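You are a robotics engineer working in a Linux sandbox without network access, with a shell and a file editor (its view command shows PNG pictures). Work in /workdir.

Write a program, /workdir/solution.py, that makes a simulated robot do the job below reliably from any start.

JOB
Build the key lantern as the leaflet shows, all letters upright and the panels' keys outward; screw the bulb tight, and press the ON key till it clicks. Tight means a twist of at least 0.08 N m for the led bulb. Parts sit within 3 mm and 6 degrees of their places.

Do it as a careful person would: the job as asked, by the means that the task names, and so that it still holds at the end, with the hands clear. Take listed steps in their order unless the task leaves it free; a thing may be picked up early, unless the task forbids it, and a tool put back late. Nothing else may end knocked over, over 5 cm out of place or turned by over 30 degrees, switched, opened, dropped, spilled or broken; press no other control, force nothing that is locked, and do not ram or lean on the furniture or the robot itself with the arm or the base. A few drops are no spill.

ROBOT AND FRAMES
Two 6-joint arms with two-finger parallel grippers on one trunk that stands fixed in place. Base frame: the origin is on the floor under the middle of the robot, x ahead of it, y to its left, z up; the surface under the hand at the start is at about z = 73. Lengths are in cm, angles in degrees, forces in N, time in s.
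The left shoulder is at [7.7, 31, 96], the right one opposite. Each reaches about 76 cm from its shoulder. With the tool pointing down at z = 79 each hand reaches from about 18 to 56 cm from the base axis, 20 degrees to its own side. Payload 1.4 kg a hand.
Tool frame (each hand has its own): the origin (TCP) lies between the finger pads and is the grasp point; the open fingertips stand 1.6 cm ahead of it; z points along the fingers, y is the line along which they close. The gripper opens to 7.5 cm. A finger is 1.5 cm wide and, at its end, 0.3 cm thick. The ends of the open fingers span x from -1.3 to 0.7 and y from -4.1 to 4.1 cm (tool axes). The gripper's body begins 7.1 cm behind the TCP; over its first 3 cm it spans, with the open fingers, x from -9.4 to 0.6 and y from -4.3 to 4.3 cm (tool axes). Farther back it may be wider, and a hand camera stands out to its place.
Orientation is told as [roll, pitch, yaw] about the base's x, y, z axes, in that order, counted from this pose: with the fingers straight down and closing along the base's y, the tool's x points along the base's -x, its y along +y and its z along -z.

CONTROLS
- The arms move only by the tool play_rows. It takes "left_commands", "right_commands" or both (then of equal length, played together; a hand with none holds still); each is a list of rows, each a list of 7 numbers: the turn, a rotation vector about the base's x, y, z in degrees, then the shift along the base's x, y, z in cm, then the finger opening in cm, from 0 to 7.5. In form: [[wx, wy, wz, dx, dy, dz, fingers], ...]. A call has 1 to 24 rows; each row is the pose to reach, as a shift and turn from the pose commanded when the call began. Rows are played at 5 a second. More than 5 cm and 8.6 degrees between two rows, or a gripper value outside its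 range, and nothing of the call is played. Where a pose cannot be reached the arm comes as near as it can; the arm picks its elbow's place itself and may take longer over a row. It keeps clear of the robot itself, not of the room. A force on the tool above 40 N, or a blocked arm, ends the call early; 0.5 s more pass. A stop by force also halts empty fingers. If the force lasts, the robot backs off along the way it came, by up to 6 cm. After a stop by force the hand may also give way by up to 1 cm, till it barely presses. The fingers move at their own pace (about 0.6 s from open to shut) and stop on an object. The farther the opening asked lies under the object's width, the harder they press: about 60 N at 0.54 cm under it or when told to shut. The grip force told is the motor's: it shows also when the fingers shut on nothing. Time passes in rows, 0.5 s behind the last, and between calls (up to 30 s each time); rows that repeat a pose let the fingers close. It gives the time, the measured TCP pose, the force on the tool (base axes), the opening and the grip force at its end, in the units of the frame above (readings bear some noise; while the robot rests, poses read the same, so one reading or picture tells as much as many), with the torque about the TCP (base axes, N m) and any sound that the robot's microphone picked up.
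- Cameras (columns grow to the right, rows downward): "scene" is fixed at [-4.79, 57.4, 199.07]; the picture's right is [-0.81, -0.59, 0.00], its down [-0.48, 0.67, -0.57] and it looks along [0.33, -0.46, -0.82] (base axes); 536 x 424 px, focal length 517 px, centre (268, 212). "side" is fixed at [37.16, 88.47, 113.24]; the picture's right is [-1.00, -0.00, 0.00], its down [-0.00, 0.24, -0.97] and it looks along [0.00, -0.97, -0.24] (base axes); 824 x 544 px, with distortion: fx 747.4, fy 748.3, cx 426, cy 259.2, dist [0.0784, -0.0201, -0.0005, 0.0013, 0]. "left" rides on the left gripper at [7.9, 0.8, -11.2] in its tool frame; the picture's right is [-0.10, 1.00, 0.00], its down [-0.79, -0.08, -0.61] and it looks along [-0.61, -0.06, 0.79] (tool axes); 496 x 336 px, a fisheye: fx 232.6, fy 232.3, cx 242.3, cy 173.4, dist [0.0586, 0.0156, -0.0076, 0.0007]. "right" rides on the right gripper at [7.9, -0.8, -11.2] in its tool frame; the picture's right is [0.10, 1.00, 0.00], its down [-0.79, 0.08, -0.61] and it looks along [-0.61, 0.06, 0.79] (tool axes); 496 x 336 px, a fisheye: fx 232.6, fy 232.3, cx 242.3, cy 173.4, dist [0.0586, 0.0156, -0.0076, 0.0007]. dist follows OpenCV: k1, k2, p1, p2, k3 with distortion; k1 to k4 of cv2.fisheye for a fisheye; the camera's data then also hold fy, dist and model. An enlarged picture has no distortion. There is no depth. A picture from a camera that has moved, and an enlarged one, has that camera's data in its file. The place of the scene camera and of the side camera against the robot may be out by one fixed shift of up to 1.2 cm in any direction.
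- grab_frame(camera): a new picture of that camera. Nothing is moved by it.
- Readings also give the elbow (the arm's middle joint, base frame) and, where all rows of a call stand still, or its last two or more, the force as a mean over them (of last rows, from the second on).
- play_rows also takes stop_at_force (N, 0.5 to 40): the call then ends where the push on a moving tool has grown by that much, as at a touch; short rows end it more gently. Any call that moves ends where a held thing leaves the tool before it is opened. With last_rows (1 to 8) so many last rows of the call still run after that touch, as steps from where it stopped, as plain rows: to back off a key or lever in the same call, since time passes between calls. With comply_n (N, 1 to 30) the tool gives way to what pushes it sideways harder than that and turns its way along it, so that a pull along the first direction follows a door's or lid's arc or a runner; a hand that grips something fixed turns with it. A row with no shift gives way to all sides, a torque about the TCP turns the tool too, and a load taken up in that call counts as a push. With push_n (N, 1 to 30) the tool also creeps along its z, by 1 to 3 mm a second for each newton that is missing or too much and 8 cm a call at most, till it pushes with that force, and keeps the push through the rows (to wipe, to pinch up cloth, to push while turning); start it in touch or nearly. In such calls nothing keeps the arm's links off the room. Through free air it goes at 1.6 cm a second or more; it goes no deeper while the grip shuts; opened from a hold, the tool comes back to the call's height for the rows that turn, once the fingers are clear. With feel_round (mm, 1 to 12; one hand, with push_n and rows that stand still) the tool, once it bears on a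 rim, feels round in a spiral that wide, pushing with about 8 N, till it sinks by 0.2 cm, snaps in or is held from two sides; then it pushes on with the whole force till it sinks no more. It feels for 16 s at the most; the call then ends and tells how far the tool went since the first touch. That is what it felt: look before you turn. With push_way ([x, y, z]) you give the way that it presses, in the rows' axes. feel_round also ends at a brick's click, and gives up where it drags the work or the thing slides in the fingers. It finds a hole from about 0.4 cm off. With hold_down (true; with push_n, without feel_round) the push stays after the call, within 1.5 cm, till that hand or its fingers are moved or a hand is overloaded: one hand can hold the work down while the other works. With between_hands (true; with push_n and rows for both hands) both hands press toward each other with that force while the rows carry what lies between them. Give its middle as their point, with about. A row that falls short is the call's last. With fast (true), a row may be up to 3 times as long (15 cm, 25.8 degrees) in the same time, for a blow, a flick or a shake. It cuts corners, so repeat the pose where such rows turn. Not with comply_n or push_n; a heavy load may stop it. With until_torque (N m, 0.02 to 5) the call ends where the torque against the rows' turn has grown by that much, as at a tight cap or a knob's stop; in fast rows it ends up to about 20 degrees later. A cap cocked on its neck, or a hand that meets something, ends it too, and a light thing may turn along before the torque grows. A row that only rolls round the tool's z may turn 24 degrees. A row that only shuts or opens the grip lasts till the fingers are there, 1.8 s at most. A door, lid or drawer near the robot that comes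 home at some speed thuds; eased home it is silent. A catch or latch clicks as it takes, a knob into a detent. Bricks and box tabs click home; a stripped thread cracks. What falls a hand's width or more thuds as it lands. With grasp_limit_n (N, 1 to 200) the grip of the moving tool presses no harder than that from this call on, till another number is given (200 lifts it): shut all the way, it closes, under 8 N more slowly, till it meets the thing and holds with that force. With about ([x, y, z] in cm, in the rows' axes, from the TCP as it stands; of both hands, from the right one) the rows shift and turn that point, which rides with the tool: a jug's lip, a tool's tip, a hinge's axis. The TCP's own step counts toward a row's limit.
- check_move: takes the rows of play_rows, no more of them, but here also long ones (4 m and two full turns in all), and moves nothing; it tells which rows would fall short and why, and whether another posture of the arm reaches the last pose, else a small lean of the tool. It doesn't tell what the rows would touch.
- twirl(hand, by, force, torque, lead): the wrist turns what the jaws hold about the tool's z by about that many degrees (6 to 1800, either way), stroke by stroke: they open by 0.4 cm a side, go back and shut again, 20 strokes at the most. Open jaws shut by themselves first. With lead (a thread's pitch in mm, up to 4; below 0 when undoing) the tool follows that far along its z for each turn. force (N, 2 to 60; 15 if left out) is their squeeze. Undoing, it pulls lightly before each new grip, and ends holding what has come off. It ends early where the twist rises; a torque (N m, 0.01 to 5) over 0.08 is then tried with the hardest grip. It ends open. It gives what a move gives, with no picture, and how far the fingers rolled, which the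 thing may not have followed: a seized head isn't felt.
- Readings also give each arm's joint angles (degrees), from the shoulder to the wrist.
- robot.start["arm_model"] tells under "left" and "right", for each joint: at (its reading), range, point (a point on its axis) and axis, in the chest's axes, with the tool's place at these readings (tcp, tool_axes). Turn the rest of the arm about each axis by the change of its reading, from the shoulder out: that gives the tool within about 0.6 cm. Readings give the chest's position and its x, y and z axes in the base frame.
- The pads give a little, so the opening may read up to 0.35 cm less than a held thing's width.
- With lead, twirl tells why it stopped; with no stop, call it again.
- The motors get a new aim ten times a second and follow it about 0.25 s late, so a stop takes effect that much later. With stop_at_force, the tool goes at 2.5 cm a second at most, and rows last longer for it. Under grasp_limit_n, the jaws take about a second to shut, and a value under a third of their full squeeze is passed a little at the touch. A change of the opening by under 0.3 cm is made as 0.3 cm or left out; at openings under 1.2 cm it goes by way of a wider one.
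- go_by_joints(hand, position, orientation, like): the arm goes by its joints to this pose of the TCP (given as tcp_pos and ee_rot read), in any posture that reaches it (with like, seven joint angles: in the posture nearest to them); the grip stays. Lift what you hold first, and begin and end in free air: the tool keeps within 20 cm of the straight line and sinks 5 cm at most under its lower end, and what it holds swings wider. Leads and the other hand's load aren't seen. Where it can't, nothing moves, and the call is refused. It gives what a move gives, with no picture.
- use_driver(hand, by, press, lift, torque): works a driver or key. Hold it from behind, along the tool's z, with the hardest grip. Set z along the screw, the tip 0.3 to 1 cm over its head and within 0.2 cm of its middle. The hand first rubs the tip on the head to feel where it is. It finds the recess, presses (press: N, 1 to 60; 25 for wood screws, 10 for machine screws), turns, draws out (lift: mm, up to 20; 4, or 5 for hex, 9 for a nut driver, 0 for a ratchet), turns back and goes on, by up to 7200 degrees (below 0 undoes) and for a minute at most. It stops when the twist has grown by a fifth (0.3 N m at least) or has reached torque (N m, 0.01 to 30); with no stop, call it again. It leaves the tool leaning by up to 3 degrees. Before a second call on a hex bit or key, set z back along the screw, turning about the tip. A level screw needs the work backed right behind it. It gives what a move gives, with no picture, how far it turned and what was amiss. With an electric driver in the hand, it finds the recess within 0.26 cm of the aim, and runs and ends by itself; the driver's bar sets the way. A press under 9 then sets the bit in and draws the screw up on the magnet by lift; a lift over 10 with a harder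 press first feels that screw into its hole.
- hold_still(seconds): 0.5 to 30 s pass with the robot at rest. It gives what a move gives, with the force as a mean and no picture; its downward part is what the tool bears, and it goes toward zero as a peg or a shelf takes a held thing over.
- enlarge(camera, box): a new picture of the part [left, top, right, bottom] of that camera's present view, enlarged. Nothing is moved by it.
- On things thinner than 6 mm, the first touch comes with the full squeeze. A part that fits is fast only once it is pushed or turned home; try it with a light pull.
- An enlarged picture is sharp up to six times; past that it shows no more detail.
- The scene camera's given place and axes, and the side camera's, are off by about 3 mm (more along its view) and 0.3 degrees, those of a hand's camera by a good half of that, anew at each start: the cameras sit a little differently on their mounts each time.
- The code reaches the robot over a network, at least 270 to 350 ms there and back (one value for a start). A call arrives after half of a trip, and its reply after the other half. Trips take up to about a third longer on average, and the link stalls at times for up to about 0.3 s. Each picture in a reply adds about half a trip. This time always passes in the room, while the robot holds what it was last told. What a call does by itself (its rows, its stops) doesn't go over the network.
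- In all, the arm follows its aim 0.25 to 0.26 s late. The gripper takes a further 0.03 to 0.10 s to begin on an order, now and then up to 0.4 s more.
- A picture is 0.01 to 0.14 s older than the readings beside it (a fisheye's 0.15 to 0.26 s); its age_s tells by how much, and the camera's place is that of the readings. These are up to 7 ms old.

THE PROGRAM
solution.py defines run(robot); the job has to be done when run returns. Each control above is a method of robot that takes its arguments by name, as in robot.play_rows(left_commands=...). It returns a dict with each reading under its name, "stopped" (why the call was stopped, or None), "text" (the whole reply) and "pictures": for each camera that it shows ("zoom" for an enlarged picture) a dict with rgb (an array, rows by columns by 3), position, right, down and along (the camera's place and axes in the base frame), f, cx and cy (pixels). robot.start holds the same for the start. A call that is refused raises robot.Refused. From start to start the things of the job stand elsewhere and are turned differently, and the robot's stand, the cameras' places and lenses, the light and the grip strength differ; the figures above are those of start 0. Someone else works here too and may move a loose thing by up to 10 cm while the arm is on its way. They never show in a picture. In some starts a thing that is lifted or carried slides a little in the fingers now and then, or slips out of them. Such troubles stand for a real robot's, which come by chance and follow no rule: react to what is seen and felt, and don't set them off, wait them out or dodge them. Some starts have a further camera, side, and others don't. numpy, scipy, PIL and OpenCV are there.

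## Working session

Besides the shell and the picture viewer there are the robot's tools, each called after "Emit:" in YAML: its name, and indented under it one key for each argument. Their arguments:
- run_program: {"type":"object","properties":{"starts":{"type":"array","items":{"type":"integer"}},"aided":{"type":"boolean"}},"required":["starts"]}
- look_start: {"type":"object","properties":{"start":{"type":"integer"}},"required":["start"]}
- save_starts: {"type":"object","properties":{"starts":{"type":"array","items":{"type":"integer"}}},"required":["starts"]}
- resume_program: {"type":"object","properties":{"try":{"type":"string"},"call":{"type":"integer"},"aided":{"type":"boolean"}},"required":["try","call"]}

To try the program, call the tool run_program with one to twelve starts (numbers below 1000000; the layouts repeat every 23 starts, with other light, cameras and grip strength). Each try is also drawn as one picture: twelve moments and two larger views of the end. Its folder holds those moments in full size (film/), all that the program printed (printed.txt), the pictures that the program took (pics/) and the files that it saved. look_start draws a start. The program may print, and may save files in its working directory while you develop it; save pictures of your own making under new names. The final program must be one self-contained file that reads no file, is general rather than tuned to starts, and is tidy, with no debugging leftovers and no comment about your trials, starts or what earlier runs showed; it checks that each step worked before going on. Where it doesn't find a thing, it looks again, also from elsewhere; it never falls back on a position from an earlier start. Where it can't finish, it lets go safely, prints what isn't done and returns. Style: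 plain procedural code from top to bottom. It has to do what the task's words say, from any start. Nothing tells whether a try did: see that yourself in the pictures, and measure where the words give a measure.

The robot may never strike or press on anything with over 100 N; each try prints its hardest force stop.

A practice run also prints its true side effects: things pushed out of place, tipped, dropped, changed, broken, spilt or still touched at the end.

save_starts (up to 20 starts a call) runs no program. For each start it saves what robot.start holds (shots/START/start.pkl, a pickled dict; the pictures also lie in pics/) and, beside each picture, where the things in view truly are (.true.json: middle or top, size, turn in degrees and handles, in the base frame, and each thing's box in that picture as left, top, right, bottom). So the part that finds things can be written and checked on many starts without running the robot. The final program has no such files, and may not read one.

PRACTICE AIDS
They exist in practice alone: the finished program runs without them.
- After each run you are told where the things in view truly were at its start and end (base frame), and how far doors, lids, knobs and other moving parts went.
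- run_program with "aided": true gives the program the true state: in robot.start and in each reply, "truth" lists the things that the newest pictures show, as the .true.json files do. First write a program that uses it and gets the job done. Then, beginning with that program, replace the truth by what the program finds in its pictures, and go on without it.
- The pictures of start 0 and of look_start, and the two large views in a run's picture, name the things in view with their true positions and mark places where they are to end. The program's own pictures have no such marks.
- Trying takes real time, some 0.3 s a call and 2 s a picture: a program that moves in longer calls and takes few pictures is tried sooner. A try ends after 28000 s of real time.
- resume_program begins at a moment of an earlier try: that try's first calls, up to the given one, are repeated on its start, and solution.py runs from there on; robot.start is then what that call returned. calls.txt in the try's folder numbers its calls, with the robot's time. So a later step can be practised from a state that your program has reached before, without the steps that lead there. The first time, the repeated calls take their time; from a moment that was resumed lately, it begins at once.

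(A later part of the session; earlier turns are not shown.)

View /workdir/m.png

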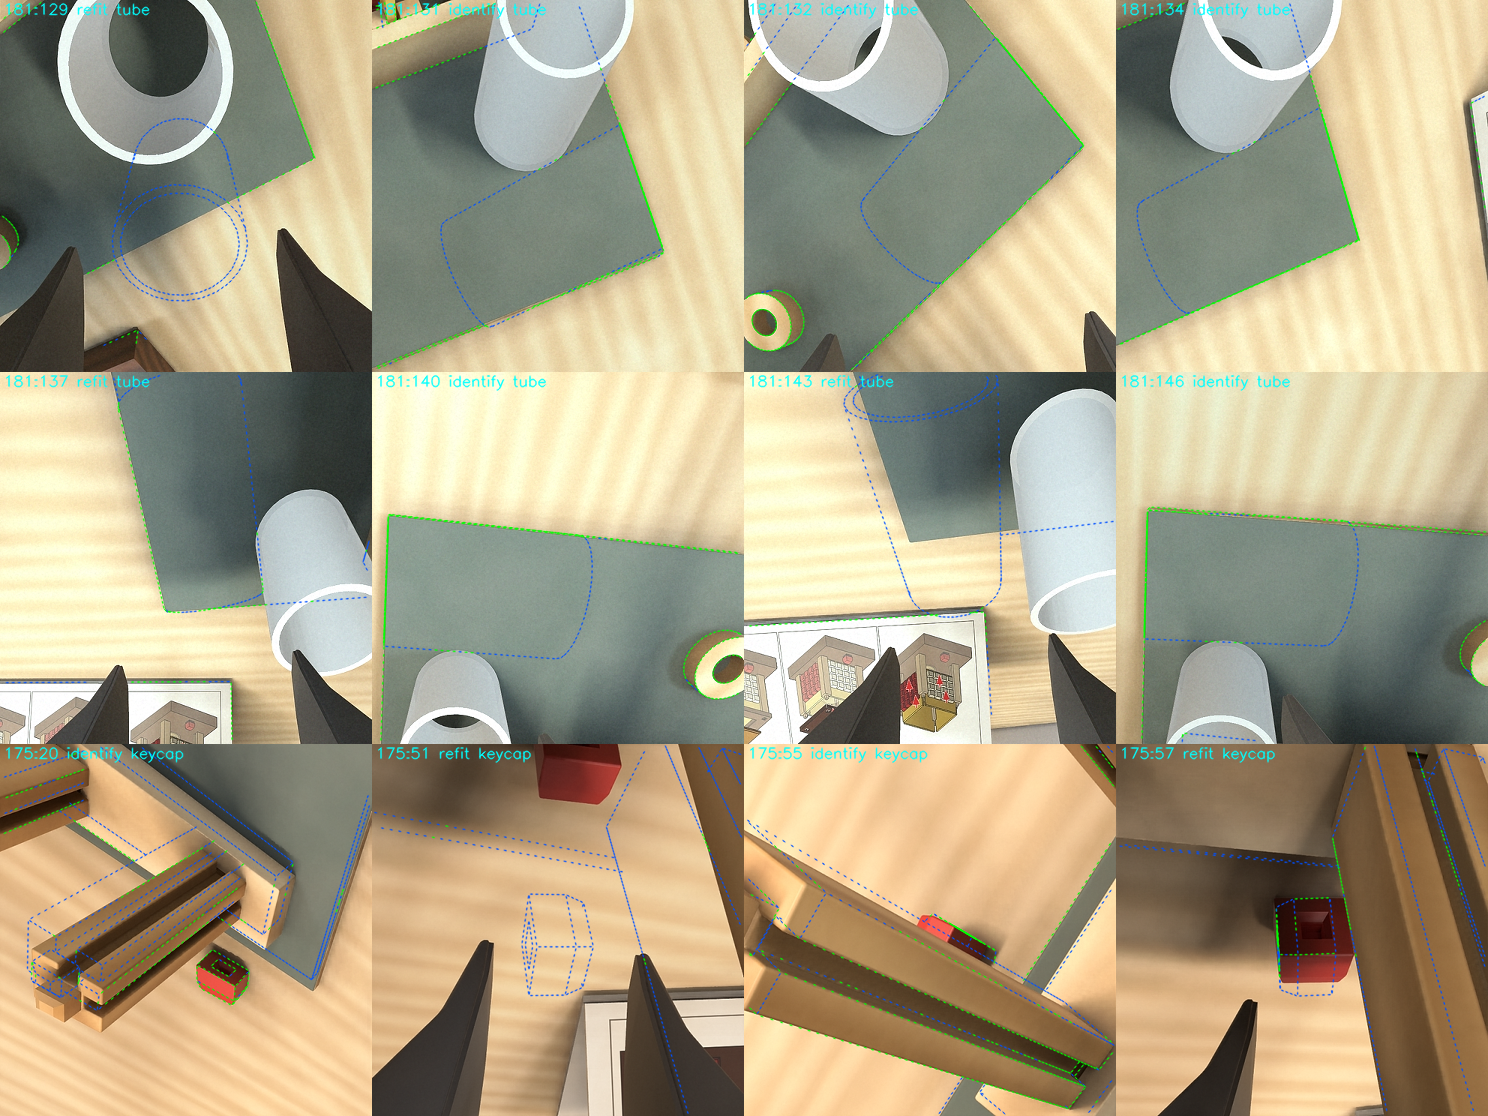

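```bash
cd /workdir; wc -l src/*; cat src/10_geometry* src/20_shapes*
```

```text
    97 src/10_geometry.py
   213 src/20_shapes.py
    77 src/30_kinematics.py
   134 src/40_belief.py
   310 src/50_motion.py
   247 src/60_vision.py
   332 src/70_finding.py
   235 src/80_planning.py
   391 src/90_skills.py
   129 src/95_job.py
  2165 total
"""Builds the key lantern and presses its ON key.

Lengths are in cm and angles in degrees. A pose is a 4 x 4 matrix, and a twist is a small turn (radians)
and shift. The hand cameras match edge models of the parts. One Kalman filter holds the parts' poses and
the errors of the arms, so every picture also calibrates the arm that took it.
"""
import itertools
from types import SimpleNamespace

import cv2
import numpy as np
from scipy.spatial import ConvexHull
from scipy.spatial.transform import Rotation

cv2.setNumThreads(1)
norm = np.linalg.norm
random = np.random.default_rng(0)
HANDS = ("left", "right")
OTHER = {"left": "right", "right": "left"}
TABLE = 73.0


class Trouble(Exception):
    """A step did not work."""


# ---------------------------------------------------------------- poses (all take arrays as well)

def shift(x=0.0, y=0.0, z=0.0):
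    steps = np.stack(np.broadcast_arrays(x, y, z), -1)
    poses = np.tile(np.eye(4), steps.shape[:-1] + (1, 1))
    poses[..., :3, 3] = steps
    return poses


def turn(x=0.0, y=0.0, z=0.0):
    vectors = np.radians(np.stack(np.broadcast_arrays(x, y, z), -1))
    poses = np.tile(np.eye(4), vectors.shape[:-1] + (1, 1))
    poses[..., :3, :3] = Rotation.from_rotvec(vectors.reshape(-1, 3)).as_matrix().reshape(vectors.shape + (3,))
    return poses


def turn_of(poses):
    """The rotation vectors of poses."""
    matrices = poses[..., :3, :3]
    return Rotation.from_matrix(matrices.reshape(-1, 3, 3)).as_rotvec(degrees=True).reshape(matrices.shape[:-1])


def inverse(poses):
    return np.linalg.inv(poses)


def products(*factors):
    """Every product of one pose from each factor."""
    result = np.eye(4)[None]
    for factor in factors:
        result = (result[:, None] @ np.reshape(factor, (1, -1, 4, 4))).reshape(-1, 4, 4)
    return result


def carry(poses, points):
    return np.asarray(points, float) @ np.swapaxes(poses[..., :3, :3], -1, -2) + poses[..., None, :3, 3]


def unit(vectors):
    return vectors / np.maximum(norm(vectors, axis=-1, keepdims=True), 1e-9)


def twisted(twist):
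    return shift(*twist[3:]) @ turn(*np.degrees(twist[:3]))


def adjoint(pose):
    """Maps a twist in the pose's own frame to the frame that the pose is given in."""
    axes = pose[:3, :3]
    return np.block([[axes, np.zeros((3, 3))], [np.cross(pose[:3, 3], axes.T).T, axes]])


def yaw_of(pose):
    return np.degrees(np.arctan2(pose[1, 0] - pose[0, 1], pose[0, 0] + pose[1, 1]))


def tilt_of(poses):
    return np.degrees(np.arccos(np.clip(poses[..., 2, 2], -1, 1)))


def between(start, end, shares):
    """Poses on the straight way from start to end."""
    shares = np.asarray(shares, float)
    poses = turn(*np.outer(turn_of(end @ inverse(start)), shares)) @ start
    poses[:, :3, 3] = start[:3, 3] + np.outer(shares, end[:3, 3] - start[:3, 3])
    return poses


QUARTERS = turn(z=[0, 90, 180, 270])
DOWN = turn(y=180)


# ---------------------------------------------------------------- shapes
# A shape holds lists of: lines (sharp edges), cones and balls (round outlines), hulls (what hides things),
# bounds (what a hand must not hit) and spots (points of a known colour).

def shape(*parts, **own):
    keys = ("lines", "cones", "balls", "hulls", "bounds", "spots")
    return {key: [item for part in parts + (own,) for item in part.get(key, [])] for key in keys}


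def oblong(width, depth, z, x=0.0, y=0.0):
    return np.array([[x + a * width / 2, y + b * depth / 2, z] for a, b in ((1, 1), (-1, 1), (-1, -1), (1, -1))])


def square(side, z, x=0.0, y=0.0):
    return oblong(side, side, z, x, y)


def circle(radius, z, x=0.0, y=0.0, count=24):
    angles = np.linspace(0, 2 * np.pi, count, endpoint=False)
    return np.c_[x + radius * np.cos(angles), y + radius * np.sin(angles), np.full(count, z)]


def wires(*rings):
    """The edges round each ring and from each ring to the next."""
    pairs = [(ring, np.roll(ring, 1, 0)) for ring in rings] + list(zip(rings, rings[1:]))
    return {"lines": [line for pair in pairs for line in np.stack(pair, 1)]}


def hull(*rings):
    return {"hulls": [np.unique(ConvexHull(np.concatenate(rings)).equations.round(6), axis=0)]}


def bound(*rings, rounded=False):
    low, high = np.concatenate(rings).min(0), np.concatenate(rings).max(0)
    half = (high - low) / 2
    return {"bounds": [np.r_[low + half, (0, 0, half[2], half[0]) if rounded else (*half, 0)]]}


def block(*rings):
    return shape(wires(*rings), hull(*rings), bound(*rings))


def lathe(*profile, x=0.0, y=0.0, rims=True):
    """A convex turned body from (radius, z) pairs."""
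    rings = [circle(radius, z, x, y) for radius, z in profile]
    return shape(*[wires(ring) for ring in rings if rims], hull(*rings), bound(*rings, rounded=True),
                 cones=[(x, y, *low, *high) for low, high in zip(profile, profile[1:])])


def spots(colour, weight, *points):
    return {"spots": [(colour, weight, np.concatenate(points))]}


def around(ring, count=3):
    """Points spread along a ring's sides."""
    return np.concatenate([ring + share * (np.roll(ring, 1, 0) - ring) for share in np.arange(count) / count])


def plinth_shape(width=14.0, depth=17.2, height=3.0, hole=1.06, bore=0.71, socket=1.3, socket_top=2.22,
                 collar=2.16, collar_top=0.8, chamfer=0.2, housing=1.5, housing_top=0.5, stem=0.5, stem_top=0.95):
    top = oblong(width, depth, 0, 0, -1.6)
    return shape(
        block(top - (0, 0, height), top), *[wires(square(hole, 0, x, y)) for x, y, _ in square(10, 0)],
        lathe((collar, 0), (collar, collar_top - chamfer), (collar - chamfer, collar_top)),
        lathe((socket, collar_top), (socket, socket_top)), wires(circle(bore, socket_top)),
        block(square(housing, 0, *SWITCH), square(housing, housing_top, *SWITCH)),
        block(square(stem, housing_top, *SWITCH), square(stem, stem_top, *SWITCH)),
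        spots("walnut", 0.7, around(oblong(12.5, 15.5, 0, 0, -1.6), 5), around(square(7, 0))),
        spots("white", 0.3, circle(1, socket_top, count=8)),
        spots("walnut", -0.5, around(oblong(17, 20.2, -1.5, 0, -1.6), 5)))


def board_shape(width=25.0, depth=24.0, height=0.9):
    return shape(block(oblong(width, depth, -height), oblong(width, depth, 0)),
                 spots("green", 1, around(oblong(23.5, 22.5, 0), 10)),
                 spots("green", -1, around(oblong(27, 26, 0), 10)))


def post_board_shape(length=21.0, width=2.8, height=2.1, y=8.73):
    rack = oblong(length, width, height, 0, y)
    return shape(board_shape(), block(rack * (1, 1, 0), rack), spots("green", -0.6, around(rack, 6)),
                 spots("green", 0.3, around(oblong(18, 3, 0, 0, 3), 5)))


def panel_board_shape(span=5.03, rail=0.74, length=18.9, height=3.0, x=7.5, y=-6.0, ring=1.6, bore=0.73, top=1.43):
    rails = [oblong(rail, length, height, -5 + side * span) for side in (-1, 1)]
    sheets = [oblong(7, 0, z, -5, row) for row in PANEL_ROWS for z in (9, 10.5)]
    return shape(board_shape(), *[block(rail * (1, 1, 0), rail) for rail in rails],
                 lathe((ring, 0), (ring, top), x=x, y=y), wires(circle(bore, top, x, y)),
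                 spots("yellow", 0.7, *sheets), spots("green", -0.3, circle(1.2, top, x, y, 8)))


def post_shape(side=1.8, height=11.2, groove=0.49, floor=0.37, peg=0.71, peg_top=12.33, tip=0.35, chamfer=0.19,
               tenon=1.0, tenon_end=-2.0):
    """The origin is at the foot of the body, and the grooves face +x and +y."""
    s, g, f = side / 2, groove / 2, floor
    section = np.array([(-s, -s, 0), (s, -s, 0), (s, -g, 0), (f, -g, 0), (f, g, 0), (s, g, 0), (s, s, 0),
                        (g, s, 0), (g, f, 0), (-g, f, 0), (-g, s, 0), (-s, s, 0)])
    pieces = [(-s, f, -s, f), (-s, s, -s, -g), (-s, -g, -s, s), (g, s, g, s)]
    return shape(
        wires(section, section + (0, 0, height)), bound(section, section + (0, 0, height)),
        *[hull(list(itertools.product(piece[:2], piece[2:], (0, height)))) for piece in pieces],
        block(square(peg, height), square(peg, peg_top - chamfer), square(tip, peg_top)),
        block(square(tenon - 2 * chamfer, tenon_end), square(tenon, tenon_end + chamfer), square(tenon, 0)),
        spots("beech", 1, np.outer(np.arange(-1, 12), (0, 0, 1))), spots("beech", -1, *[square(4.4, z) for z in (1, 5, 10)]))


def panel_shape(width=9.1, height=11.0, thick=0.41, pitch=1.92, row=1.71, key=1.745, face=1.325, rise=0.965):
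    """The origin is at the middle of the lower edge, and the keys face -y."""
    keys = [carry(shift((i - 1.5) * pitch, -thick / 2, row + j * pitch) @ turn(x=90), [square(key, 0), square(face, rise)])
            for i in range(4) for j in range(4)]
    return shape(block(oblong(width, thick, 0), oblong(width, thick, height)), bound(*np.concatenate(keys)),
                 *[shape(wires(*rings), hull(*rings)) for rings in keys],
                 spots("yellow", 1, around(oblong(8, 0, 9)), around(oblong(8, 0, 10.4)), np.linspace((-4.2, 0, 0.5), (4.2, 0, 0.5), 4)),
                 spots("yellow", -1, around(oblong(9, 0, 12)), [(x, 0, z) for x in (-5.5, 5.5) for z in (1, 5, 10)]))


def frame_shape(side=12.6, height=1.18, window=7.2, hole=0.78):
    bar = oblong(side, (side - window) / 2, 0, 0, (side + window) / 4)
    bars = [carry(quarter, [bar, bar + (0, 0, height)]) for quarter in QUARTERS]
    return shape(wires(square(side, 0), square(side, height)), wires(square(window, 0), square(window, height)),
                 *[wires(square(hole, height, x, y)) for x, y, _ in square(10, 0)],
                 *[shape(hull(*rings), bound(*rings)) for rings in bars],
                 spots("walnut", 1, around(square(11.5, height), 5), around(square(8.3, height), 4)),
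                 spots("walnut", -0.5, around(square(4.5, 0.6))), spots("walnut", -0.5, around(square(15, 0.6), 5)))


def roof_shape(side=8.24, edge=0.34, top=7.63, height=0.67, plug=7.0, depth=0.7, stem=0.5, neck=1.5, knob=0.9, crown=2.6):
    """The origin is under the plate, where it rests on the frame."""
    return shape(block(square(side, 0), square(side, edge), square(top, height)),
                 block(square(plug, -depth), square(plug, 0)), lathe((stem, height), (stem, neck)),
                 lathe((knob, neck), (knob, crown - 0.2), (knob - 0.2, crown)),
                 spots("beech", 0.5, around(square(6.8, height), 4), around(square(4, height))),
                 spots("brass", 0.5, circle(0.5, 2, count=8)), spots("beech", -0.4, around(square(10, 0), 4)),
                 spots("brass", -0.5, circle(2, 1, count=8)))


def tube_shape(outer=2.5, inner=2.2, height=8.0):
    """The origin is at the middle."""
    ends = (-height / 2, height / 2)
    return shape(lathe(*[(outer, z) for z in ends]), *[wires(circle(inner, z)) for z in ends],
                 spots("white", 1, *[circle(2.2, z, count=8) for z in (-3.6, -1.2, 1.2, 3.6)]),
                 spots("white", -0.8, *[circle(4.2, z, count=8) for z in (-5.2, 0, 5.2)]))


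def bulb_shape(globe=1.75, waist=1.3, waist_z=-1.25, neck=0.72, neck_z=-2.48, base=0.66, base_z=-3.73, tip=0.3, end=-4.05):
    """The origin is at the middle of the globe, and the screw base points along -z."""
    rings = [circle(globe * np.cos(angle), globe * np.sin(angle), count=10) for angle in np.linspace(-1.2, 1.2, 5)]
    return shape(hull(*rings), bound(*rings, rounded=True), {"balls": [globe]},
                 lathe((neck, neck_z), (waist, waist_z), rims=False), wires(circle(neck, neck_z)),
                 lathe((tip, end), (base, base_z), (base, neck_z), rims=False), wires(circle(base, base_z)),
                 spots("white", 0.7, circle(1.2, 0, count=8), circle(0.5, 1.1, count=4)),
                 spots("white", 0.3, circle(0.3, -2.3, count=4)),
                 spots("white", -1, circle(3, 0, count=8), circle(1.5, 2.7, count=4), circle(2, -3, count=4)))


def keycap_shape(side=1.75, waist=0.92, top=1.485, height=1.37, mouth=0.85, tall=0.643, o_x=-0.313, o_wide=0.617,
                 n_x=0.328, n_wide=0.516, pen=0.124):
    """The origin is at the middle of the underside, and the word ON stands upright along +y."""
    a, b, c = n_wide / 2, tall / 2, n_wide / 2 - pen
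    letter_n = np.array([(-a, -b), (-c, -b), (-c, b - 0.2), (c, -b), (a, -b), (a, b), (c, b), (c, 0.2 - b), (-c, b), (-a, b)])
    letter_o = [circle(1, 0, count=12) * (o_wide / 2 - inset, b - inset, 0) + (o_x, 0, height) for inset in (0, pen)]
    return shape(block(square(side, 0), square(side, waist), square(top, height)), wires(square(mouth, 0)),
                 *[wires(ring) for ring in letter_o],
                 wires(np.c_[letter_n + (n_x, 0), np.full(10, height)]),
                 spots("red", 1, square(1.3, 0.2), square(1.1, 0.9), around(square(0.6, 0.5))),
                 spots("red", -1, circle(2, 0.7, count=8), square(2, -0.9), square(2, 2.3)))


def leaflet_shape(width=42.0, length=29.7):
    """The origin is at the middle of the lower edge, and the print faces -y."""
    sheet, low = oblong(width, 0.2, 0, 0, 0.1), [(x, 0, z) for x in (-1, 1) for z in (1, 3, 5, 7, 9)]
    return shape(wires(np.r_[sheet[2:], sheet[:1:-1] + (0, 0, length)]), hull(sheet, sheet + (0, 0, length)),
                 bound(sheet, sheet + (0, 3, length)),
                 spots("white", 1, np.linspace((-20, 0, 0.6), (20, 0, 0.6), 14), np.multiply(low, (20.3, 1, 1))),
                 spots("white", -1, np.linspace((-20, -1, -0.5), (20, -1, -0.5), 14), np.multiply(low, (22, 1, 1))))


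def hand_hulls(opening):
    """What the fingers and the palm hide, in the tool's frame."""
    x, z, thick = np.transpose([(0.75, 1.7, 0.4), (-0.55, 1.7, 0.4), (-1.4, 0.7, 0.6), (-4.8, -2.3, 1.9),
                                (0.75, -4.5, 2.8), (-7, -4.5, 2.8)])
    inner = np.full(len(x), opening / 2 - 0.12)
    sides = [hull(np.c_[x, side * inner, z], np.c_[x, side * (opening / 2 + thick), z]) for side in (-1, 1)]
    return shape(*sides, hull(*[oblong(10.4, max(opening + 5.8, 8.8), z, -4.4) for z in (-3.9, -14)]))["hulls"]


SWITCH = (0.0, -8.5)
PANEL_ROWS = (-8.1, -2.7, 2.7, 8.1)
POSTS = [f"post {number}" for number in range(1, 5)]
PANELS = [f"panel {number}" for number in range(1, 5)]
SHAPES = {"plinth": plinth_shape(), "post board": post_board_shape(), "panel board": panel_board_shape(),
          "keycap": keycap_shape(), "bulb": bulb_shape(), "tube": tube_shape(), "frame": frame_shape(),
          "roof": roof_shape(), "leaflet": leaflet_shape(),
          **dict.fromkeys(POSTS, post_shape()), **dict.fromkeys(PANELS, panel_shape())}
SUPPORTS = ("plinth", "post board", "panel board")
STANDING = (*SUPPORTS, "leaflet")
LOOSE = ("keycap", "bulb", "tube", "frame", "roof")

# The ways a thing can rest on a level top, and by how many degrees it may be tilted out of them.
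RESTS = {"plinth": ([shift(z=3.2)], 0.1), "post board": ([shift(z=0.9)], 0.1), "panel board": ([shift(z=0.9)], 0.1),
         "leaflet": ([turn(x=-27)], 1), "frame": ([shift()], 3), "roof": ([shift(z=0.7), shift(z=2.2) @ turn(x=152)], 7),
         "keycap": ([shift(), shift(z=0.9) @ turn(x=90), shift(z=0.5) @ turn(x=35), shift(z=1.35) @ turn(x=180)], 9),
         "bulb": ([shift(z=1.75) @ turn(x=72), shift(z=4)], 12),
         "tube": ([shift(z=z) @ turn(x=tilt) for z, tilt in ((4, 0), (4.3, 30), (4, 60), (2.5, 90))], 10),
         **dict.fromkeys(POSTS, ([shift(z=0.9) @ turn(x=90)], 4)),
         **dict.fromkeys(PANELS, ([shift(z=0.2) @ turn(x=-90), shift(z=1.17) @ turn(x=90)], 6))}


def kind(name):
    return name.rstrip(" 1234")
```

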